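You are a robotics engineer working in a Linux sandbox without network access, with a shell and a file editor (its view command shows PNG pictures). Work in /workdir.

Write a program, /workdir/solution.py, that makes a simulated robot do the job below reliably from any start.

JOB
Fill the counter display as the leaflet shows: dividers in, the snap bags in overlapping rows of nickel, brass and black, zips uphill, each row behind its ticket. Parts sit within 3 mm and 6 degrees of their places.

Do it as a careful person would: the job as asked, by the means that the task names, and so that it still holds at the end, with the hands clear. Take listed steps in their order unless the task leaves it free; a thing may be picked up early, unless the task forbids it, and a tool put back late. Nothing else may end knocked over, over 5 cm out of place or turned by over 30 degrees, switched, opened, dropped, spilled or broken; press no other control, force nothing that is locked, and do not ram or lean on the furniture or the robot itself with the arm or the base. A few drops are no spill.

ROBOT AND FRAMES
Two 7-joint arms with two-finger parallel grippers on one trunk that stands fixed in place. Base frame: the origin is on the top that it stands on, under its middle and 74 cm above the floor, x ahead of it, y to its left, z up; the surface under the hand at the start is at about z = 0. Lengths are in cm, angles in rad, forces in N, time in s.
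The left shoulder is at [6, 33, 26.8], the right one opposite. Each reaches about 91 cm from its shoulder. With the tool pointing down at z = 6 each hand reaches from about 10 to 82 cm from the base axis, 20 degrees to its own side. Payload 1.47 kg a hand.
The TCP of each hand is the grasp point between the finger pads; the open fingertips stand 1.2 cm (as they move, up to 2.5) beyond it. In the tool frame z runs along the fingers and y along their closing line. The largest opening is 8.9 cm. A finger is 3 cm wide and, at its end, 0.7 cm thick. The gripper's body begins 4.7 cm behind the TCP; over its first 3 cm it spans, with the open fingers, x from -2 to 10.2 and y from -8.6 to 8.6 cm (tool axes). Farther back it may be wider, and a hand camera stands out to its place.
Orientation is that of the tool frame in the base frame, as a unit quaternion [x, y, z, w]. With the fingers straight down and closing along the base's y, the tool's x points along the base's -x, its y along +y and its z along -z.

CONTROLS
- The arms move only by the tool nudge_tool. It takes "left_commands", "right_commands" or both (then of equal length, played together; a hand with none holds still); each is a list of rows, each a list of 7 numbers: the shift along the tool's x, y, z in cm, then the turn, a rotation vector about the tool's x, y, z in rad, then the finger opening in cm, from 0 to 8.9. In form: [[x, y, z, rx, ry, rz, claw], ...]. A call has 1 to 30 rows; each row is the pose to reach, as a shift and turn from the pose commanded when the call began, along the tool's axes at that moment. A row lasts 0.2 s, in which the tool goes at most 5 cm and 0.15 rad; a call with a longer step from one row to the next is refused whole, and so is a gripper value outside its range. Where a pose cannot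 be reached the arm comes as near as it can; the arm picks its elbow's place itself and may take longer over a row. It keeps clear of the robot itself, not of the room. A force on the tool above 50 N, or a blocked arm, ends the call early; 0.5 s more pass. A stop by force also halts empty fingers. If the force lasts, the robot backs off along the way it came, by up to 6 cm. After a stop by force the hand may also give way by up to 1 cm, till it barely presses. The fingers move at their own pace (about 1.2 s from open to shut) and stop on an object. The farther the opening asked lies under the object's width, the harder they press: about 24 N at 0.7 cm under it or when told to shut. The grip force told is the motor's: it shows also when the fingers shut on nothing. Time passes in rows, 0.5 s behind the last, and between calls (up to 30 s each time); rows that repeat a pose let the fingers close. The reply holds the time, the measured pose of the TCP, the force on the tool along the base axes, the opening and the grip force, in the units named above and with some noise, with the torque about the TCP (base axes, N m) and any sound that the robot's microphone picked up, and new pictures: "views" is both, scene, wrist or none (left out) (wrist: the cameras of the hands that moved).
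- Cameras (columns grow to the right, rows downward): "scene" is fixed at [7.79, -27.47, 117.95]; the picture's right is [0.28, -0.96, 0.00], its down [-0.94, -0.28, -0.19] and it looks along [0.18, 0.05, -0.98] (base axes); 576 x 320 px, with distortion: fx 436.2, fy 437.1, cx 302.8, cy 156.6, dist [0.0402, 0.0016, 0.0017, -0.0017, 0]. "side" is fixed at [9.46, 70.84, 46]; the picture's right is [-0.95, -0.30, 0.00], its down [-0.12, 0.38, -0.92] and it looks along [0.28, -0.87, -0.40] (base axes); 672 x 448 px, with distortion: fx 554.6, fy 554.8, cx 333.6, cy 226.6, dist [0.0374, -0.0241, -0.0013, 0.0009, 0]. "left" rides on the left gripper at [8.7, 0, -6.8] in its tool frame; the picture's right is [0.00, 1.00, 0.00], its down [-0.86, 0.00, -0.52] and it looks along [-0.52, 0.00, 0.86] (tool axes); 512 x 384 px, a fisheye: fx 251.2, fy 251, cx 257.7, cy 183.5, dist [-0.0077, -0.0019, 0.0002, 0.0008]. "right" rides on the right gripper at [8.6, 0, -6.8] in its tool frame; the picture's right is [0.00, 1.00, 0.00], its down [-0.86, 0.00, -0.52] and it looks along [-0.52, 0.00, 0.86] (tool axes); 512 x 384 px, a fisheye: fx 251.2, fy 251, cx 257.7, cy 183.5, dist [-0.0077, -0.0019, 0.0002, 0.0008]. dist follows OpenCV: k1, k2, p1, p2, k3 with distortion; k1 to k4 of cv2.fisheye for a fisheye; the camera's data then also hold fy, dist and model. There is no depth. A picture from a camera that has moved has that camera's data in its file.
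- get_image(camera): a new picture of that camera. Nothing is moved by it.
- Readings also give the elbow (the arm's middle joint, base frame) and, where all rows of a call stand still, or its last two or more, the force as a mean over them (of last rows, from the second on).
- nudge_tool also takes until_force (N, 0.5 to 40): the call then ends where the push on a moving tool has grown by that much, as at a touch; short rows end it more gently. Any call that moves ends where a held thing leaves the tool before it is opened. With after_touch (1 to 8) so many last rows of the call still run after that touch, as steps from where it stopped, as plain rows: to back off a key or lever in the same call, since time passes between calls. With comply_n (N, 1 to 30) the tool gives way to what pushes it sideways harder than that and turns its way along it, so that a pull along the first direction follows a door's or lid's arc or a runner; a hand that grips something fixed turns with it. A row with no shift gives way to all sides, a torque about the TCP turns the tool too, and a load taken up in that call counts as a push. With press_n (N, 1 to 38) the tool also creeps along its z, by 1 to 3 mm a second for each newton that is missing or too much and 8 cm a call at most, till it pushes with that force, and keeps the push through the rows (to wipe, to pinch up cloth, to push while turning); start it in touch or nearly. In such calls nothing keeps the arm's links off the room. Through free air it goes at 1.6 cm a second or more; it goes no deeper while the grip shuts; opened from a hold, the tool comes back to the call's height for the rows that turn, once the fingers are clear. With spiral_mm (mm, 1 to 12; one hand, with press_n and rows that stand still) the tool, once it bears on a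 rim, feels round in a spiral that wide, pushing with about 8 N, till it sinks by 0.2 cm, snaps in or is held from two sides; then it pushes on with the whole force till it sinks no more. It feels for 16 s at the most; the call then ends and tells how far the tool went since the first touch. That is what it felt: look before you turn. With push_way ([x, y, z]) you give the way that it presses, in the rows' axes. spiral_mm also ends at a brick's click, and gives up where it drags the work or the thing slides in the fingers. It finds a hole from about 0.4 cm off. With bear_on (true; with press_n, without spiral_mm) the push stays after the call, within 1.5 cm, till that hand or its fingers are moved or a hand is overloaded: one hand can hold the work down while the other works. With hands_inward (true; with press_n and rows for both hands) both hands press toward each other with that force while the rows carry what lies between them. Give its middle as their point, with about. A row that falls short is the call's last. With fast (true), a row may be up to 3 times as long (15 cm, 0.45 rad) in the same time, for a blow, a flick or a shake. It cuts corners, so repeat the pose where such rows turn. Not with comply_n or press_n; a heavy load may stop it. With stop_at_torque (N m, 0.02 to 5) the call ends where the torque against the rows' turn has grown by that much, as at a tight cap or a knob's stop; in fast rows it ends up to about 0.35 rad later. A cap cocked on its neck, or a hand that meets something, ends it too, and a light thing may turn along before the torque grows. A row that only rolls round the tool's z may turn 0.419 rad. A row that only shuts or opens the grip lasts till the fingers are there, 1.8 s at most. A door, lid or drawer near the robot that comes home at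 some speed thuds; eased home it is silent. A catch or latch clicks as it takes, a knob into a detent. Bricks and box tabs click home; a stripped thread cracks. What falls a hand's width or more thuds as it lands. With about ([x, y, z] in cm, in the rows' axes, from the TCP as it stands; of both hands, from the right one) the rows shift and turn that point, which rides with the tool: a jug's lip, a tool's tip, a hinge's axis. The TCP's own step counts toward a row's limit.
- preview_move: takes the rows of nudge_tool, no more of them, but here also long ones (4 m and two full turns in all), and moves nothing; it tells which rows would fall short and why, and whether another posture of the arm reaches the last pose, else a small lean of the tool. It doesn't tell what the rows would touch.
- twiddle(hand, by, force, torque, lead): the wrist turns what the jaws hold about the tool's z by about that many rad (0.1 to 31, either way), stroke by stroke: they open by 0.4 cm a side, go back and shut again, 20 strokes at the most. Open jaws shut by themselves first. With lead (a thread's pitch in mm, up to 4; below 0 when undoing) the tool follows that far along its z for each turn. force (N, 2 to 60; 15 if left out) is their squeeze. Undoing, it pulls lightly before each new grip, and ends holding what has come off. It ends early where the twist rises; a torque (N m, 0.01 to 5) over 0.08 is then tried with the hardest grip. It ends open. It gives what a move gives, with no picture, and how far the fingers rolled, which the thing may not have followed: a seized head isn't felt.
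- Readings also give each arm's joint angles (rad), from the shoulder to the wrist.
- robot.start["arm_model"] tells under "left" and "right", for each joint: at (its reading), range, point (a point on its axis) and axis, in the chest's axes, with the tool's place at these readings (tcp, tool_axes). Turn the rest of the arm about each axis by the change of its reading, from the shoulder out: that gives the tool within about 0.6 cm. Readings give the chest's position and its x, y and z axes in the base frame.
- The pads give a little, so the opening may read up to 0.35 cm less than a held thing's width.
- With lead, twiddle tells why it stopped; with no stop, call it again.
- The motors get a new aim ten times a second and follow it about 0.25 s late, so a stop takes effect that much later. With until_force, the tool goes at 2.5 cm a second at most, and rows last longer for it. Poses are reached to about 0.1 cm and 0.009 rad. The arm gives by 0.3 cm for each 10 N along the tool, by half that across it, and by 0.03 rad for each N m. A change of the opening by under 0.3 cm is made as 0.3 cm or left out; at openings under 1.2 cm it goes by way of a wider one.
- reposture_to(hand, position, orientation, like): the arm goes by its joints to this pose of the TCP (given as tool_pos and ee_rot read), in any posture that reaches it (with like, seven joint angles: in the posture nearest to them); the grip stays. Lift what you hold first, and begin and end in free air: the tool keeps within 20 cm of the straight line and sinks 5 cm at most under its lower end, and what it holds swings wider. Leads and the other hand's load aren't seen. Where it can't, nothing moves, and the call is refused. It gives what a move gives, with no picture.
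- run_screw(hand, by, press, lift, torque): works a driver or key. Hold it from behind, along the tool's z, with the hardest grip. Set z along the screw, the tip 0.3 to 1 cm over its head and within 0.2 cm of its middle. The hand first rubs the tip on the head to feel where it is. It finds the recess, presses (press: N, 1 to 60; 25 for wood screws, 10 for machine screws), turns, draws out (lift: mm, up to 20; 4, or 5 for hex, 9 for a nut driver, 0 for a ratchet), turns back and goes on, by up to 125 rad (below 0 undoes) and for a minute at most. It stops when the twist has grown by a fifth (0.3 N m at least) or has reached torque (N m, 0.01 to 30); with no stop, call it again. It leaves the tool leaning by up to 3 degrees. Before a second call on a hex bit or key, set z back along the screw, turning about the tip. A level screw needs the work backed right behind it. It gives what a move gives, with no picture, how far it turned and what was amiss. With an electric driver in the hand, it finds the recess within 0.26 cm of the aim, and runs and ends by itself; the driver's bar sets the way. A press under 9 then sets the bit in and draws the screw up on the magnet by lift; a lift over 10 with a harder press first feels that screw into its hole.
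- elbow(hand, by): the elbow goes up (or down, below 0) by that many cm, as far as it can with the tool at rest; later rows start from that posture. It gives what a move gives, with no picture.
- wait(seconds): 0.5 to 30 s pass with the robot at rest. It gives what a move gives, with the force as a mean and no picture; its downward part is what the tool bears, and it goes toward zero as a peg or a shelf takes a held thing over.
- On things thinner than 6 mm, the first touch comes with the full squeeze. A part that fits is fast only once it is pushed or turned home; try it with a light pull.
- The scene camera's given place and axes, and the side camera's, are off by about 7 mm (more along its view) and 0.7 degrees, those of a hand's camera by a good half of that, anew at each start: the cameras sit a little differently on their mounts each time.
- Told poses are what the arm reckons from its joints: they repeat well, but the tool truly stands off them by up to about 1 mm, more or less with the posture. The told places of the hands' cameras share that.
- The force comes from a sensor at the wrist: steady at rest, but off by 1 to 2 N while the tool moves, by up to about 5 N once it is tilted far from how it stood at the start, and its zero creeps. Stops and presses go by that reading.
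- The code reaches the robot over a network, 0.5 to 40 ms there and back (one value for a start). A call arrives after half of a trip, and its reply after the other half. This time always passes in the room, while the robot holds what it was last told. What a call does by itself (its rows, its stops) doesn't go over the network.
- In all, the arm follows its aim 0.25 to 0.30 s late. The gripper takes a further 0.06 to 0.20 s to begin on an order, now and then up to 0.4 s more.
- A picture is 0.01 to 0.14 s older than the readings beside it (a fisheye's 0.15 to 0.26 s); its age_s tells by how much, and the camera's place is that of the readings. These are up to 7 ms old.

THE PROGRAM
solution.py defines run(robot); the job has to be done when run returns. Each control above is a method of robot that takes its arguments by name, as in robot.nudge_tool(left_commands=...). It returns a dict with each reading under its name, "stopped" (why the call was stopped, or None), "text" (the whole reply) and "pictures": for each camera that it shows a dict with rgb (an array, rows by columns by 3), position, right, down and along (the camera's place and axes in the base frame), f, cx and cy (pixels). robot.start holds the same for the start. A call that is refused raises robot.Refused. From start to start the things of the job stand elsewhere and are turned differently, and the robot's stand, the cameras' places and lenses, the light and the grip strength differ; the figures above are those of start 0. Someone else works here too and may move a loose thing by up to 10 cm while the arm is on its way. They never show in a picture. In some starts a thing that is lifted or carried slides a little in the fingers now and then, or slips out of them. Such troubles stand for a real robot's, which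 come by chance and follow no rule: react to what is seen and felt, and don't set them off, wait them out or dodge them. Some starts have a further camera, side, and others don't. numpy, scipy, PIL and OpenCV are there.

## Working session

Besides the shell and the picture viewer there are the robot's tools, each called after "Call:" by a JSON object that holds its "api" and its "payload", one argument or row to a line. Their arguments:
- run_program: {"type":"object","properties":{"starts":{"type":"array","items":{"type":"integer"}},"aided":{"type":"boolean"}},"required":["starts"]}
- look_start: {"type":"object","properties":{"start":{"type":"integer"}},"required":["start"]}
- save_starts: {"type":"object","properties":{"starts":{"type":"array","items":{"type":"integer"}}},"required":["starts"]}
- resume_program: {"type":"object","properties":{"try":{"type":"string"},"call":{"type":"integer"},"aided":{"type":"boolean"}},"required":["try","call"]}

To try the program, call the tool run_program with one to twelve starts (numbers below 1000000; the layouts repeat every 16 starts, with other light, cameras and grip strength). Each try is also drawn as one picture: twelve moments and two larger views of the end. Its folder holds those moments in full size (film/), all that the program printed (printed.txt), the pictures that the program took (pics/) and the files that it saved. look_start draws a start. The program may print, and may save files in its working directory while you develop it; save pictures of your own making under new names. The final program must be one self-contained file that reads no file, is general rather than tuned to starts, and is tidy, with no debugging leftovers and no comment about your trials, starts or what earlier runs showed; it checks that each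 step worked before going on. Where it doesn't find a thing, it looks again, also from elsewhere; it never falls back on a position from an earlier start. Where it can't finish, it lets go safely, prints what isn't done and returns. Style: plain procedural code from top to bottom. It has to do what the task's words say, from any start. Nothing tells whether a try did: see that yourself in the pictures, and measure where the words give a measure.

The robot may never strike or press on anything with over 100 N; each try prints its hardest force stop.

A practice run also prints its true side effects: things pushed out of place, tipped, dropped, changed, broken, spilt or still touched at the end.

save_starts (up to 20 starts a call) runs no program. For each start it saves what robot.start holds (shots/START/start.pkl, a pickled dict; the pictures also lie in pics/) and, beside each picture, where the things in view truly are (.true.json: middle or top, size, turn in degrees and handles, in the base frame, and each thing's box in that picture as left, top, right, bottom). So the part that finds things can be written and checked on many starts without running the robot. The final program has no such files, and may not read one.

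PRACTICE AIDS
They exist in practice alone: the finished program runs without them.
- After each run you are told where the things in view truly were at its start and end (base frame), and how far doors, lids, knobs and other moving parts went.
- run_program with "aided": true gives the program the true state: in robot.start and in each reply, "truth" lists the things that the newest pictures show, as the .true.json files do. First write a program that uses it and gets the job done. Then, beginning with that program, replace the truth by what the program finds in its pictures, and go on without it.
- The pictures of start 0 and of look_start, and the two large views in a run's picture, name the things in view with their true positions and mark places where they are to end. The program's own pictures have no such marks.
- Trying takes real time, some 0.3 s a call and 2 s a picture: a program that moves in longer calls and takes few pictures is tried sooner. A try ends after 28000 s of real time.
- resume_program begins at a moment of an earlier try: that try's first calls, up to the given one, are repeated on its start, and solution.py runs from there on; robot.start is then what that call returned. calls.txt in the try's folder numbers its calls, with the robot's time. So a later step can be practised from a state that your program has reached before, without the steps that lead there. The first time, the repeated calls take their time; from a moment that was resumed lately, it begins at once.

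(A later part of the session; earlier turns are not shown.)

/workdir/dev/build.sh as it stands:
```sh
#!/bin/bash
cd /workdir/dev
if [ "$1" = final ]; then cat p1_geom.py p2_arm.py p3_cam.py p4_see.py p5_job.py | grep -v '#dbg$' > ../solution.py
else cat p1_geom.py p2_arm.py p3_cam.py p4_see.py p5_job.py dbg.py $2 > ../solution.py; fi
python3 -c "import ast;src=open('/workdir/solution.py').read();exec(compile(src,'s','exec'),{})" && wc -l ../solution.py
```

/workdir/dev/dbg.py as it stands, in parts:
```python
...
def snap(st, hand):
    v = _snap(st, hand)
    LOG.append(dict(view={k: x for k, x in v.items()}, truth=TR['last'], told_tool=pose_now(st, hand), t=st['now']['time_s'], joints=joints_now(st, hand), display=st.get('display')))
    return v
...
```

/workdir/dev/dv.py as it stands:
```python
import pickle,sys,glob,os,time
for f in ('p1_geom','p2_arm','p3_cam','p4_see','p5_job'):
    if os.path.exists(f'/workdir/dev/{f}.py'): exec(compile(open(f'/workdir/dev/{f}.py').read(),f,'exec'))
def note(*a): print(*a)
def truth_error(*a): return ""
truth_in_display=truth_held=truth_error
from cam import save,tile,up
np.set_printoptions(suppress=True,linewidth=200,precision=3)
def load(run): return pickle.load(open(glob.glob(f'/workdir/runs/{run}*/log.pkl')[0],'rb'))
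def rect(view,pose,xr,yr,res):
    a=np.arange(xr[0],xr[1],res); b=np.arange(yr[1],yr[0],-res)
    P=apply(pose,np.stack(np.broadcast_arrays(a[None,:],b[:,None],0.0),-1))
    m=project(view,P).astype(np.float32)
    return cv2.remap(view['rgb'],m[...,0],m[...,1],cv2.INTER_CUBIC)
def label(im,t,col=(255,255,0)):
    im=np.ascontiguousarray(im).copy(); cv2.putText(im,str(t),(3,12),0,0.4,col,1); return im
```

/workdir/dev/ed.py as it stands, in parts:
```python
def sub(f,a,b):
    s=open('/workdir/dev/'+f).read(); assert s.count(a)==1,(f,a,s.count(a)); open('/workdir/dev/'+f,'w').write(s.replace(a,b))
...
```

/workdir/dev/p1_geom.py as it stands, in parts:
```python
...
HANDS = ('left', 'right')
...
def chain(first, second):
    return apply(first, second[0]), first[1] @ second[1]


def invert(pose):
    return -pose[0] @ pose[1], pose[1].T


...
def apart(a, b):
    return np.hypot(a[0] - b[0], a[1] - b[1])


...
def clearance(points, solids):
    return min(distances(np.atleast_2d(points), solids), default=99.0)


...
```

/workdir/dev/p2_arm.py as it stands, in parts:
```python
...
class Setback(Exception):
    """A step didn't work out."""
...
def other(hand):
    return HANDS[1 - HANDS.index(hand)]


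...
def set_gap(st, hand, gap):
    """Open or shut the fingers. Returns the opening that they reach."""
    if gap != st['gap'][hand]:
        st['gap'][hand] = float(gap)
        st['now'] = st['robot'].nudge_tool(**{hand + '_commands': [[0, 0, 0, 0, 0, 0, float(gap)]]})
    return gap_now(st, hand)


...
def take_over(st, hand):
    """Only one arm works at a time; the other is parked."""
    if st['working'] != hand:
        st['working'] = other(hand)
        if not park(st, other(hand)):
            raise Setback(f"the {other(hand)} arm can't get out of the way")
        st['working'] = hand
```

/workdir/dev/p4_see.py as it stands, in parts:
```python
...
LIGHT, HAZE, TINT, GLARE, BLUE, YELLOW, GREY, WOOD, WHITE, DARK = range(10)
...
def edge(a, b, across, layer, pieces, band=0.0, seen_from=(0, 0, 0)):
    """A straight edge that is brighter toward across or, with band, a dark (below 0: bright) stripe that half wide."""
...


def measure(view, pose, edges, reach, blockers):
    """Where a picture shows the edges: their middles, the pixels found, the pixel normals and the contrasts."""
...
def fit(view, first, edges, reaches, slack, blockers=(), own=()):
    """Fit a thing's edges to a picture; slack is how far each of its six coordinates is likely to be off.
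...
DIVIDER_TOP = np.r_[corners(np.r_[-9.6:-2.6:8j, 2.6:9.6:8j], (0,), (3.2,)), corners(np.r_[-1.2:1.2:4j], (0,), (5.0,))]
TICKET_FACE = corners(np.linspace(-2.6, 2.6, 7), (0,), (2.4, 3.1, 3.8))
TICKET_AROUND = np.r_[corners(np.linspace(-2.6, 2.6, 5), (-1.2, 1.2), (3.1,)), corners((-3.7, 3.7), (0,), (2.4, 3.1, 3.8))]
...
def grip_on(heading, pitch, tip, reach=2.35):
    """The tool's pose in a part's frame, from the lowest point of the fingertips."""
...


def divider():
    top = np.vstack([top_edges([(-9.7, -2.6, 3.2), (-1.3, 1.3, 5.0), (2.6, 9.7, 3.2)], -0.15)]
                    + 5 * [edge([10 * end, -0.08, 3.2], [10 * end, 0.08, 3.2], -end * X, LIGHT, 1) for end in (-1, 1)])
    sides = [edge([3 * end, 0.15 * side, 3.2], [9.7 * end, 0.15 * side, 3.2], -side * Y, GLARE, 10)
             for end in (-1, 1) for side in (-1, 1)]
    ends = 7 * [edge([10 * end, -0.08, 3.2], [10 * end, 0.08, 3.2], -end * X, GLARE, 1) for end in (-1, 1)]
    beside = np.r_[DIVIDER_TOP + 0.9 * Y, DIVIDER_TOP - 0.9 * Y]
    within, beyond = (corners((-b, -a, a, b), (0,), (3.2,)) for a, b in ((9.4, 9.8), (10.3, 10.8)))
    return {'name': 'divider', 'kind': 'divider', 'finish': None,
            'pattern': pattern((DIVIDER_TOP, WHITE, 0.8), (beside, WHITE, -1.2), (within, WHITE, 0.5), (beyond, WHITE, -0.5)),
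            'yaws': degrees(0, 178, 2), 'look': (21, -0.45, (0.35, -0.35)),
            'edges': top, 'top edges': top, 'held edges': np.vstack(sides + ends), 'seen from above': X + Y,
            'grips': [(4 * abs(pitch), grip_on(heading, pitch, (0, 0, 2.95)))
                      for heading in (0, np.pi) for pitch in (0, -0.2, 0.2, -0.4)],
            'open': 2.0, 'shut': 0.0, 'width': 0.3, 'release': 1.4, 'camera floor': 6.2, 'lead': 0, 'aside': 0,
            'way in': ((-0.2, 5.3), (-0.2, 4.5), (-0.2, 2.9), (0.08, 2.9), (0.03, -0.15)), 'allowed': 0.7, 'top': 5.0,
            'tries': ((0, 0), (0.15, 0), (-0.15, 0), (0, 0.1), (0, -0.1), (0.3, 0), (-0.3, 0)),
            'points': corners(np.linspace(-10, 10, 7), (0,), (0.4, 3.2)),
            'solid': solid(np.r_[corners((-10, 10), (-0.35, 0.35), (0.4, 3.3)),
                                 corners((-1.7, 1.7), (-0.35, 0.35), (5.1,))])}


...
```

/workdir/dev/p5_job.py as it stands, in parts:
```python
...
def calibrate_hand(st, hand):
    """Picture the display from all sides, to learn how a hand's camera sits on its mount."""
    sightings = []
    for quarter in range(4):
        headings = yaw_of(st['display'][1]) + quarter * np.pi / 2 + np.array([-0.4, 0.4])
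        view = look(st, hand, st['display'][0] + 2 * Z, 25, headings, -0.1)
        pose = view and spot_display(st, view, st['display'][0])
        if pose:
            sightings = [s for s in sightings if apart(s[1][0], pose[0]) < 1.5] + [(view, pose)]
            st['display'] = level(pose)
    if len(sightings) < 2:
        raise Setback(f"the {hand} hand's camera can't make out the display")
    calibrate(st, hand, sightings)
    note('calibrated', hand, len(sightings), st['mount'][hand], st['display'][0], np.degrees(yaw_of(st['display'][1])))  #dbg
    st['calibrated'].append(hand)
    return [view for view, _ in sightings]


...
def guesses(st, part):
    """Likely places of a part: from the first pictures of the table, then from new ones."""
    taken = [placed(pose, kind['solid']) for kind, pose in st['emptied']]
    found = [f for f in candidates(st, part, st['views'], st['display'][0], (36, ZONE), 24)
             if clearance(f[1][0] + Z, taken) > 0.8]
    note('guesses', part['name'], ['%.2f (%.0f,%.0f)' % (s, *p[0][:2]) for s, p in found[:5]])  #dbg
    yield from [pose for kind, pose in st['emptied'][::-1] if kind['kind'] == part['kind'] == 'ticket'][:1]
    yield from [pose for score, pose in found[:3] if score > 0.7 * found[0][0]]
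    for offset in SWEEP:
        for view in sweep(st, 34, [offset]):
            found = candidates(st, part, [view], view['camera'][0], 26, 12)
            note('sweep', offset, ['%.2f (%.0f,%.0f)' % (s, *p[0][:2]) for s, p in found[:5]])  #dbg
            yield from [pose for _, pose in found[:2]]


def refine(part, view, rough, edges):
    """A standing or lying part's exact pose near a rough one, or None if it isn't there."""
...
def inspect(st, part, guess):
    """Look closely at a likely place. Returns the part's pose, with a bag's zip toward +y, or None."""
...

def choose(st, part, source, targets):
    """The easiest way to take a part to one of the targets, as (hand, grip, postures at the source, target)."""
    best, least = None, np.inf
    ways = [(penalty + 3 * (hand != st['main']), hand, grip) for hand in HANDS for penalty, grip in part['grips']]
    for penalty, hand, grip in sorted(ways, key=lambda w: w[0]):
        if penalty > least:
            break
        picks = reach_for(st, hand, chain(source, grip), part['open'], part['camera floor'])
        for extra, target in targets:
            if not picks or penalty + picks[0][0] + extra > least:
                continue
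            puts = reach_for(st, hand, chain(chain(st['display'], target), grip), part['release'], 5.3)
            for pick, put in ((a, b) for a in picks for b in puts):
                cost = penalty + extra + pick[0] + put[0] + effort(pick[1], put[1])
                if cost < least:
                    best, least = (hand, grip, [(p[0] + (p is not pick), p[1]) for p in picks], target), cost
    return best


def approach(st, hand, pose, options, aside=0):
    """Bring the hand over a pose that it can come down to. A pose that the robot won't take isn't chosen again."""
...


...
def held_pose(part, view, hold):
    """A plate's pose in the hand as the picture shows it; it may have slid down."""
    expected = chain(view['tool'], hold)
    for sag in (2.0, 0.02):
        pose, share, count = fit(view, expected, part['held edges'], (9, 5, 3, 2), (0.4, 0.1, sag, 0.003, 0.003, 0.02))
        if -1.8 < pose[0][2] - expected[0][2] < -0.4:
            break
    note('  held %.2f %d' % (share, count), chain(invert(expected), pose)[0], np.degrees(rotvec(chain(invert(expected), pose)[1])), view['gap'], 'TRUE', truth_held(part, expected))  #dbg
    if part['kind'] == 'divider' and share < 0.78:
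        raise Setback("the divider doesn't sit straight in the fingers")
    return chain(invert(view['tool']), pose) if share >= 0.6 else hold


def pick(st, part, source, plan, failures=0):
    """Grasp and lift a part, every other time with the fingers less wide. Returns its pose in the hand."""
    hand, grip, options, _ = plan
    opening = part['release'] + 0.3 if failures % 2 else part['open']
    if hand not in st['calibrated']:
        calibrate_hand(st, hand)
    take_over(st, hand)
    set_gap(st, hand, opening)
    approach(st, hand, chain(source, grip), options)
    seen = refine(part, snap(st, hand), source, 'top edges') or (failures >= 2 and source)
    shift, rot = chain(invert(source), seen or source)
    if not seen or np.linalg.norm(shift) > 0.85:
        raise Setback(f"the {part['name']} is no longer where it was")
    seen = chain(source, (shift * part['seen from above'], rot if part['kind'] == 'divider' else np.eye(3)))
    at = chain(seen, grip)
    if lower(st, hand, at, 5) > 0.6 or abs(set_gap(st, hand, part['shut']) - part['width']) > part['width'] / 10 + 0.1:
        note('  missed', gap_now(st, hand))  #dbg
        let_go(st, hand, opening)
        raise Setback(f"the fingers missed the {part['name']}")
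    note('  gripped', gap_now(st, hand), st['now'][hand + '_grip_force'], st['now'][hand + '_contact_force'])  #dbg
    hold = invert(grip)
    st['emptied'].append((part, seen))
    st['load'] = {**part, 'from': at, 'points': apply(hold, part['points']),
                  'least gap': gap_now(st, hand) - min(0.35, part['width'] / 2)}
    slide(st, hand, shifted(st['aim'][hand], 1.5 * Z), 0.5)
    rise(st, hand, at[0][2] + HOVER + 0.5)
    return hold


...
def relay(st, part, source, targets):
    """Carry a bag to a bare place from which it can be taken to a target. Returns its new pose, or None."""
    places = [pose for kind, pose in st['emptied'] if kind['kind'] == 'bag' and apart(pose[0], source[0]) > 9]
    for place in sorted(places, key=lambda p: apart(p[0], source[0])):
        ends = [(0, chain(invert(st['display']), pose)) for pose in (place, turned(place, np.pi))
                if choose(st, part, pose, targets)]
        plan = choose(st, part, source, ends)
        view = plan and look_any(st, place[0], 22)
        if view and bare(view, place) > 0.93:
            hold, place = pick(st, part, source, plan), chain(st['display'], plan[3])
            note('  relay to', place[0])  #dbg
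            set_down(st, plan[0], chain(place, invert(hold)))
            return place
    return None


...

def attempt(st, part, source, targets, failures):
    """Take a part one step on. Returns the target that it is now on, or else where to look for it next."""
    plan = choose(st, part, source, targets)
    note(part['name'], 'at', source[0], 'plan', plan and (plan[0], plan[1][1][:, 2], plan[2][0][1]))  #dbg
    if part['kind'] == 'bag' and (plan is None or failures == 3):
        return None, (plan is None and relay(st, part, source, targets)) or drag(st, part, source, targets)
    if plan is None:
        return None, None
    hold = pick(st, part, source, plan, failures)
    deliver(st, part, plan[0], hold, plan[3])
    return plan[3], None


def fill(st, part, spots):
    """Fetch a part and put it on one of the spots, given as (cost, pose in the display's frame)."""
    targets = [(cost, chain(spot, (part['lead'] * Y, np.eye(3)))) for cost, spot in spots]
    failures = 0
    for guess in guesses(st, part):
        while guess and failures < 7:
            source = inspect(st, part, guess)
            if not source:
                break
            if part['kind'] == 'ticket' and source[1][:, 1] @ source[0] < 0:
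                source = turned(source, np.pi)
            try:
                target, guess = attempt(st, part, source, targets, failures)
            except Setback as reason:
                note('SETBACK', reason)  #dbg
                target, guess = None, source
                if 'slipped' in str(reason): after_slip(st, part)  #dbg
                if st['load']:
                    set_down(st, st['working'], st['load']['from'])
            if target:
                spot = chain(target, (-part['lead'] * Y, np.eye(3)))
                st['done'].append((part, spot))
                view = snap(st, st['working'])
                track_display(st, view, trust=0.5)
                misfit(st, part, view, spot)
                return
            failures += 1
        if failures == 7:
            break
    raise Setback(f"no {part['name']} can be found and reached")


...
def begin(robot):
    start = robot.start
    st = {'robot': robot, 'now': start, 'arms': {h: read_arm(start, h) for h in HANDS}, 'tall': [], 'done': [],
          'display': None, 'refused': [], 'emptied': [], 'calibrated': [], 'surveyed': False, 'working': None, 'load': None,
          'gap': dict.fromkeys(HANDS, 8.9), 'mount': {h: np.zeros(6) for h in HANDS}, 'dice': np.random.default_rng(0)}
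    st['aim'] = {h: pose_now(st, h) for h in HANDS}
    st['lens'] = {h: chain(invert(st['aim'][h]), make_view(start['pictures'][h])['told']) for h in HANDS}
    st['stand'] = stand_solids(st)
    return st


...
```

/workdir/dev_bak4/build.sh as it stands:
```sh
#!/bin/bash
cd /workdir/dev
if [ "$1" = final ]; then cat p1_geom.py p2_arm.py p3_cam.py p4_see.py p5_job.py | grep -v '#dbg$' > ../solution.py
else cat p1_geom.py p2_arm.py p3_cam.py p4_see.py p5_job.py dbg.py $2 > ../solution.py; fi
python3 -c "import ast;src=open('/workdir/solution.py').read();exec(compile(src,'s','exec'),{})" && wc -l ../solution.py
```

View /workdir/v/a.png

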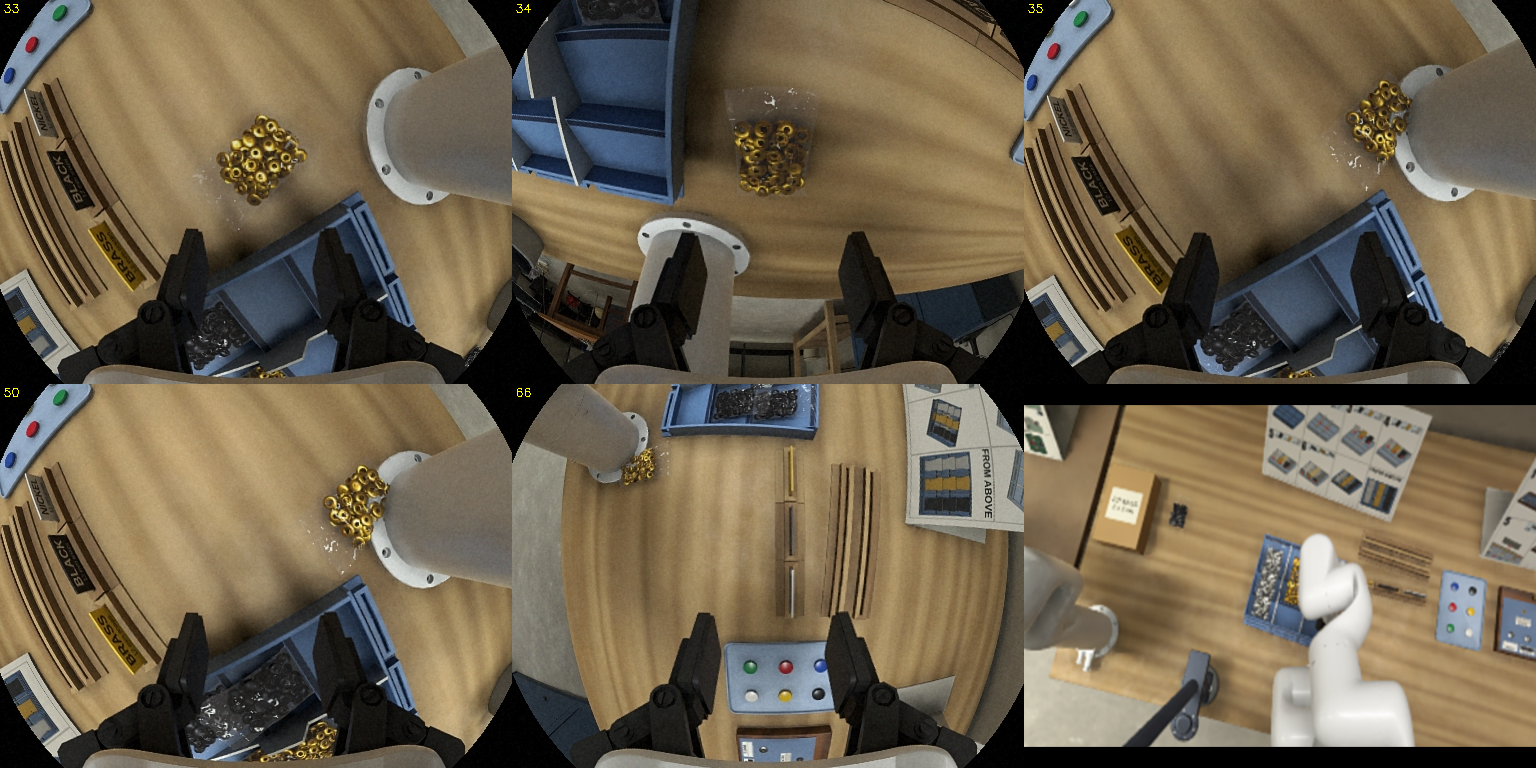

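```bash
cd /workdir; cp -r dev dev_bak5; cd dev; cat ed.py; cat > e1.py <<'E'
exec(open('ed.py').read())
sub('p4_see.py', """    ends = 7 * [edge([10 * end, -0.08, 3.2], [10 * end, 0.08, 3.2], -end * X, GLARE, 1) for end in (-1, 1)]
""", "")
sub('p4_see.py', "'held edges': np.vstack(sides + ends)", "'held edges': np.vstack(sides + 7 * [DIVIDER_ENDS])")
sub('p4_see.py', "TICKET_FACE = ", "DIVIDER_ENDS = np.vstack([edge([10 * end, -0.08, 3.2], [10 * end, 0.08, 3.2], -end * X, GLARE, 1) for end in (-1, 1)])\nTICKET_FACE = ")
sub('p5_job.py', """    if part['kind'] == 'divider' and share < 0.78:
""", """    note('  end', measure(view, pose, DIVIDER_ENDS, 2, ())[3]) if part['kind'] == 'divider' else 0  #dbg
    if part['kind'] == 'divider' and (share < 0.45 or (measure(view, pose, DIVIDER_ENDS, 2, ())[3] < 0.025).any()):
""")
sub('p5_job.py', """    if hand not in st['calibrated']:
        calibrate_hand(st, hand)
    take_over(st, hand)
    set_gap(st, hand, opening)
    approach(st, hand, chain(source, grip), options)
    seen = refine(part, snap(st, hand), source, 'top edges') or (failures >= 2 and source)
    shift, rot = chain(invert(source), seen or source)
    if not seen or np.linalg.norm(shift) > 0.85:
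        raise Setback(f"the {part['name']} is no longer where it was")
    seen = chain(source, (shift * part['seen from above'], rot if part['kind'] == 'divider' else np.eye(3)))
    at = chain(seen, grip)
""", """    take_over(st, hand)
    set_gap(st, hand, opening)
    approach(st, hand, chain(source, grip), options)
    seen = refine(part, snap(st, hand), source, 'top edges')
    if seen and apart(seen[0], source[0]) < 0.85:
        shift, rot = chain(invert(source), seen if hand in st['calibrated'] else source)
        source = chain(source, (shift * part['seen from above'], rot if part['kind'] == 'divider' else np.eye(3)))
    elif failures < 2:
        raise Setback(f"the {part['name']} is no longer where it was")
    at = chain(source, grip)
""")
sub('p5_job.py', "st['emptied'].append((part, seen))", "st['emptied'].append((part, source))")
sub('p5_job.py', """    if plan is None:
        return None, None
    hold =""", """    if plan is None:
        return None, None
    if plan[0] not in st['calibrated']:
        calibrate_hand(st, plan[0])
    hold =""")
sub('p5_job.py', """    if len(sightings) < 2:
        raise""", """    if len(sightings) < 2:
        st['hands'] = [other(hand)]
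        raise""")
sub('p5_job.py', """def choose(st, part, source, targets):""", """def choose(st, part, source, targets, hands=None):""")
sub('p5_job.py', """    ways = [(penalty + 3 * (hand != st['main']), hand, grip) for hand in HANDS for penalty, grip in part['grips']]
""", """    ways = [(penalty + 3 * (hand != st['main']), hand, grip)
            for hand in hands or st['hands'] for penalty, grip in part['grips']]
""")
sub('p5_job.py', "plan = choose(st, part, source, ends)", "plan = choose(st, part, source, ends, HANDS)")
sub('p5_job.py', "'display': None,", "'display': None, 'hands': HANDS,")
sub('p5_job.py', """    yield from [pose for score, pose in found[:3] if score > 0.7 * found[0][0]]
""", """    found = [(score - 0.12 * (clearance(pose[0] + Z, st['stand'][:2]) < 13), pose)
             for score, pose in found[:3] if score > 0.7 * found[0][0]]
    yield from [pose for _, pose in sorted(found, key=lambda f: -f[0])]
""")
E
python3 e1.py; grep -n "^def edge\|DIVIDER_ENDS" p4_see.py; ./build.sh dev
cat > t28.py <<'E'
exec(open('dv.py').read())
import re
for d in sorted(glob.glob('/workdir/runs/027_*')):
    run=d.split('/')[-1]; L=load(run); part=divider(); pitch=0; out=[]
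    for line in open(d+'/notes.txt'):
        m=re.match(r"\[(\d+)\|\d+\] (\w+ ?\w*) at .*plan \('\w+', array\(\[([^\]]*)\]",line)
        if m: kind=m.group(2)
        m=re.match(r"\[(\d+)\|\d+\]   held",line)
        if m and kind=='divider':
            v=L[int(m.group(1))]['view']
            P=min([chain(v['tool'],invert(g)) for _,g in part['grips']],key=lambda p:abs(p[1][2,2]-1))
            res=[]
            for dx in (0,1.2,-1.2,2.2,-2.2):
                Q=chain(P,(dx*X,np.eye(3)))
                pose,share,count=fit(v,Q,part['held edges'],(9,5,3,2),(0.4,0.1,0.02,0.003,0.003,0.02))
                res.append('%.2f %s dx %.1f'%(share,measure(v,pose,DIVIDER_ENDS,2,())[3].round(3),chain(invert(P),pose)[0][0]))
            print(run,m.group(1),' | '.join(res))
E
python3 t28.py | cut -c1-200
```

```text
def sub(f,a,b):
    s=open('/workdir/dev/'+f).read(); assert s.count(a)==1,(f,a,s.count(a)); open('/workdir/dev/'+f,'w').write(s.replace(a,b))
def between(f,a,b,new):
    s=open('/workdir/dev/'+f).read(); i=s.index(a); j=s.index(b,i+1) if b else len(s); open('/workdir/dev/'+f,'w').write(s[:i]+new+s[j:])
91:def edge(a, b, across, layer, pieces, band=0.0, seen_from=(0, 0, 0)):
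258:DIVIDER_ENDS = np.vstack([edge([10 * end, -0.08, 3.2], [10 * end, 0.08, 3.2], -end * X, GLARE, 1) for end in (-1, 1)])
284:            'edges': top, 'top edges': top, 'held edges': np.vstack(sides + 7 * [DIVIDER_ENDS]), 'seen from above': X + Y,
1450 ../solution.py
027_start36 9 1.00 [] dx 0.0 | 0.68 [0.002] dx 1.2 | 1.00 [] dx -1.2 | 0.67 [0.] dx 2.2 | 1.00 [] dx -2.2
027_start36 10 0.85 [] dx 0.0 | 0.60 [0.003] dx 1.2 | 0.75 [] dx -1.2 | 0.52 [0.004] dx 2.2 | 0.79 [] dx -2.2
027_start36 14 1.00 [] dx 0.0 | 0.72 [-0.02] dx 1.2 | 1.00 [] dx -1.2 | 0.67 [0.004] dx 2.2 | 1.00 [] dx -2.2
027_start36 15 1.00 [] dx 0.0 | 0.72 [0.] dx 1.2 | 1.00 [] dx -1.2 | 0.67 [0.] dx 2.2 | 1.00 [] dx -2.2
027_start41 9 1.00 [0.262] dx 0.0 | 0.72 [0.006] dx 1.2 | 1.00 [] dx -1.2 | 0.67 [0.007] dx 2.2 | 1.00 [] dx -2.2
027_start41 10 1.00 [0.276] dx 0.0 | 0.72 [0.006] dx 1.2 | 1.00 [] dx -1.2 | 0.67 [0.] dx 2.2 | 1.00 [] dx -2.2
027_start41 14 1.00 [0.182] dx 0.0 | 0.72 [0.] dx 1.2 | 1.00 [] dx -1.2 | 1.00 [0.028] dx 1.9 | 1.00 [] dx -2.2
027_start41 15 1.00 [0.228] dx 0.0 | 0.72 [0.002] dx 1.2 | 1.00 [] dx -1.2 | 0.67 [0.] dx 2.2 | 1.00 [] dx -2.2
027_start42 9 1.00 [] dx 0.0 | 0.72 [0.] dx 1.2 | 1.00 [] dx -1.2 | 0.67 [0.02] dx 2.2 | 1.00 [] dx -2.2
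027_start42 10 1.00 [] dx 0.0 | 0.72 [0.006] dx 1.2 | 1.00 [] dx -1.2 | 0.67 [0.018] dx 2.2 | 1.00 [] dx -2.2
027_start42 14 0.67 [] dx -0.0 | 0.44 [0.] dx 1.2 | 0.88 [] dx -1.2 | 0.43 [0.006] dx 2.2 | 1.00 [] dx -2.2
027_start42 17 0.67 [] dx 0.0 | 0.44 [0.005] dx 1.2 | 0.88 [] dx -1.2 | 0.38 [0.006] dx 2.2 | 1.00 [] dx -2.2
027_start42 20 0.67 [] dx 0.0 | 0.44 [0.] dx 1.2 | 0.88 [] dx -1.2 | 0.38 [-0.004] dx 2.2 | 1.00 [] dx -2.2
027_start42 23 0.67 [] dx -0.0 | 0.44 [0.] dx 1.2 | 0.88 [] dx -1.2 | 0.38 [-0.004] dx 2.2 | 1.00 [] dx -2.2
027_start42 26 0.67 [] dx -0.0 | 0.44 [-0.002] dx 1.2 | 0.88 [] dx -1.2 | 0.38 [0.] dx 2.2 | 1.00 [] dx -2.2
027_start42 29 0.67 [] dx 0.0 | 0.40 [0.004] dx 1.2 | 0.88 [] dx -1.2 | 0.38 [-0.001] dx 2.2 | 1.00 [] dx -2.2
027_start42 32 0.67 [] dx 0.0 | 0.44 [0.] dx 1.2 | 0.88 [] dx -1.2 | 0.38 [0.002] dx 2.2 | 1.00 [] dx -2.2
027_start43 9 0.85 [0.258] dx -0.0 | 0.64 [0.] dx 1.2 | 0.88 [] dx -1.2 | 0.91 [0.032] dx 2.1 | 0.86 [] dx -2.2
027_start43 10 0.70 [0.301] dx -0.0 | 0.40 [0.] dx 1.2 | 0.69 [] dx -1.2 | 0.74 [0.041] dx 2.2 | 0.57 [] dx -2.2
027_start43 13 0.81 [0.245] dx 0.0 | 0.60 [0.011] dx 1.2 | 0.88 [] dx -1.2 | 0.52 [0.025] dx 2.2 | 0.86 [] dx -2.2
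027_start43 14 0.74 [0.342] dx 0.0 | 0.48 [0.] dx 1.2 | 0.69 [] dx -1.2 | 0.74 [0.031] dx 2.0 | 0.79 [] dx -2.2
027_start43 17 0.85 [0.305] dx -0.0 | 0.64 [0.013] dx 1.2 | 0.88 [] dx -1.2 | 0.90 [0.026] dx 2.2 | 0.86 [] dx -2.2
027_start43 18 0.74 [0.401] dx -0.0 | 0.48 [0.] dx 1.2 | 0.75 [] dx -1.2 | 0.76 [0.031] dx 2.2 | 0.86 [] dx -2.2
027_start43 21 0.93 [0.299] dx -0.0 | 0.68 [0.] dx 1.2 | 0.88 [] dx -1.2 | 1.00 [0.033] dx 2.1 | 0.86 [] dx -2.2
027_start43 22 0.74 [0.393] dx -0.0 | 0.76 [0.03] dx 1.3 | 0.69 [] dx -1.2 | 0.74 [0.029] dx 2.1 | 0.79 [] dx -2.2
027_start43 25 0.85 [0.288] dx -0.0 | 0.60 [0.] dx 1.2 | 0.88 [] dx -1.2 | 0.90 [0.032] dx 2.3 | 0.86 [] dx -2.2
027_start43 26 0.81 [0.386] dx -0.0 | 0.56 [0.007] dx 1.2 | 0.81 [] dx -1.2 | 0.87 [0.025] dx 2.1 | 0.79 [] dx -2.2
027_start43 30 0.96 [0.167] dx 0.0 | 0.68 [0.004] dx 1.2 | 0.94 [] dx -1.2 | 0.95 [0.041] dx 2.4 | 0.86 [] dx -2.2
027_start43 31 0.89 [0.191] dx 0.0 | 0.64 [0.] dx 1.2 | 0.88 [] dx -1.2 | 0.91 [0.027] dx 1.8 | 0.79 [] dx -2.2
027_start45 9 1.00 [0.238] dx 0.0 | 0.72 [0.] dx 1.2 | 1.00 [] dx -1.2 | 0.67 [0.007] dx 2.2 | 0.94 [] dx -2.2
027_start45 10 1.00 [0.243] dx 0.0 | 0.72 [0.] dx 1.2 | 1.00 [] dx -1.2 | 0.67 [0.023] dx 2.2 | 1.00 [] dx -2.2
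027_start45 14 0.93 [0.211] dx 0.0 | 0.56 [0.011] dx 1.2 | 1.00 [] dx -1.2 | 0.57 [0.019] dx 2.2 | 1.00 [] dx -2.2
027_start45 15 1.00 [0.215] dx 0.0 | 0.64 [0.] dx 1.2 | 1.00 [] dx -1.2 | 0.67 [-0.001] dx 2.2 | 1.00 [] dx -2.2
027_start51 9 1.00 [] dx 0.0 | 0.72 [0.006] dx 1.2 | 1.00 [] dx -1.2 | 0.67 [0.017] dx 2.2 | 1.00 [] dx -2.2
027_start51 10 1.00 [] dx 0.0 | 0.72 [0.007] dx 1.2 | 1.00 [] dx -1.2 | 1.00 [0.037] dx 1.9 | 1.00 [] dx -2.2
027_start51 14 1.00 [] dx 0.0 | 0.72 [0.006] dx 1.2 | 1.00 [] dx -1.2 | 1.00 [0.04] dx 1.8 | 1.00 [] dx -2.2
027_start51 15 1.00 [] dx 0.0 | 0.72 [0.] dx 1.2 | 1.00 [] dx -1.2 | 1.00 [0.031] dx 2.2 | 1.00 [] dx -2.2
```

```bash
cd /workdir/dev; cat > e2.py <<'E'
exec(open('ed.py').read())
sub('p4_see.py', "grip_on(heading, pitch, (0, 0, 2.95)))", "grip_on(heading, pitch, (0.7 * np.cos(heading), 0, 2.95)))")
sub('p5_job.py', """    if part['kind'] == 'divider' and (share < 0.45 or (measure(view, pose, DIVIDER_ENDS, 2, ())[3] < 0.025).any()):
        raise Setback("the divider doesn't sit straight in the fingers")
""", """    if part['kind'] == 'divider' and part['failures'] < 2:
        if share < 0.45 or (measure(view, pose, DIVIDER_ENDS, 2, ())[3] < 0.06).any():
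            raise Setback("the divider doesn't sit straight in the fingers")
""")
sub('p5_job.py', "def pick(st, part, source, plan, failures=0):", "def pick(st, part, source, plan):")
sub('p5_job.py', "if failures % 2 else", "if part['failures'] % 2 else")
sub('p5_job.py', "    elif failures < 2:", "    elif part['failures'] < 2:")
sub('p5_job.py', "def attempt(st, part, source, targets, failures):", "def attempt(st, part, source, targets):")
sub('p5_job.py', "(plan is None or failures == 3)", "(plan is None or part['failures'] % 4 == 3)")
sub('p5_job.py', "hold = pick(st, part, source, plan, failures)", "hold = pick(st, part, source, plan)")
sub('p5_job.py', """    failures = 0
    for guess in guesses(st, part):
        while guess and failures < 7:
            source = inspect(st, part, guess)
            if not source:
                break
""", """    part['failures'] = 0
    for guess in guesses(st, part):
        for _ in range(7):
            source = guess and part['failures'] < 14 and inspect(st, part, guess)
            if not source:
                break
""")
sub('p5_job.py', "attempt(st, part, source, targets, failures)\n            except", "attempt(st, part, source, targets)\n            except")
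sub('p5_job.py', """            failures += 1
        if failures == 7:
            break
""", """            part['failures'] += 1
""")
E
python3 e2.py; ./build.sh dev
```

```text
1449 ../solution.py
```

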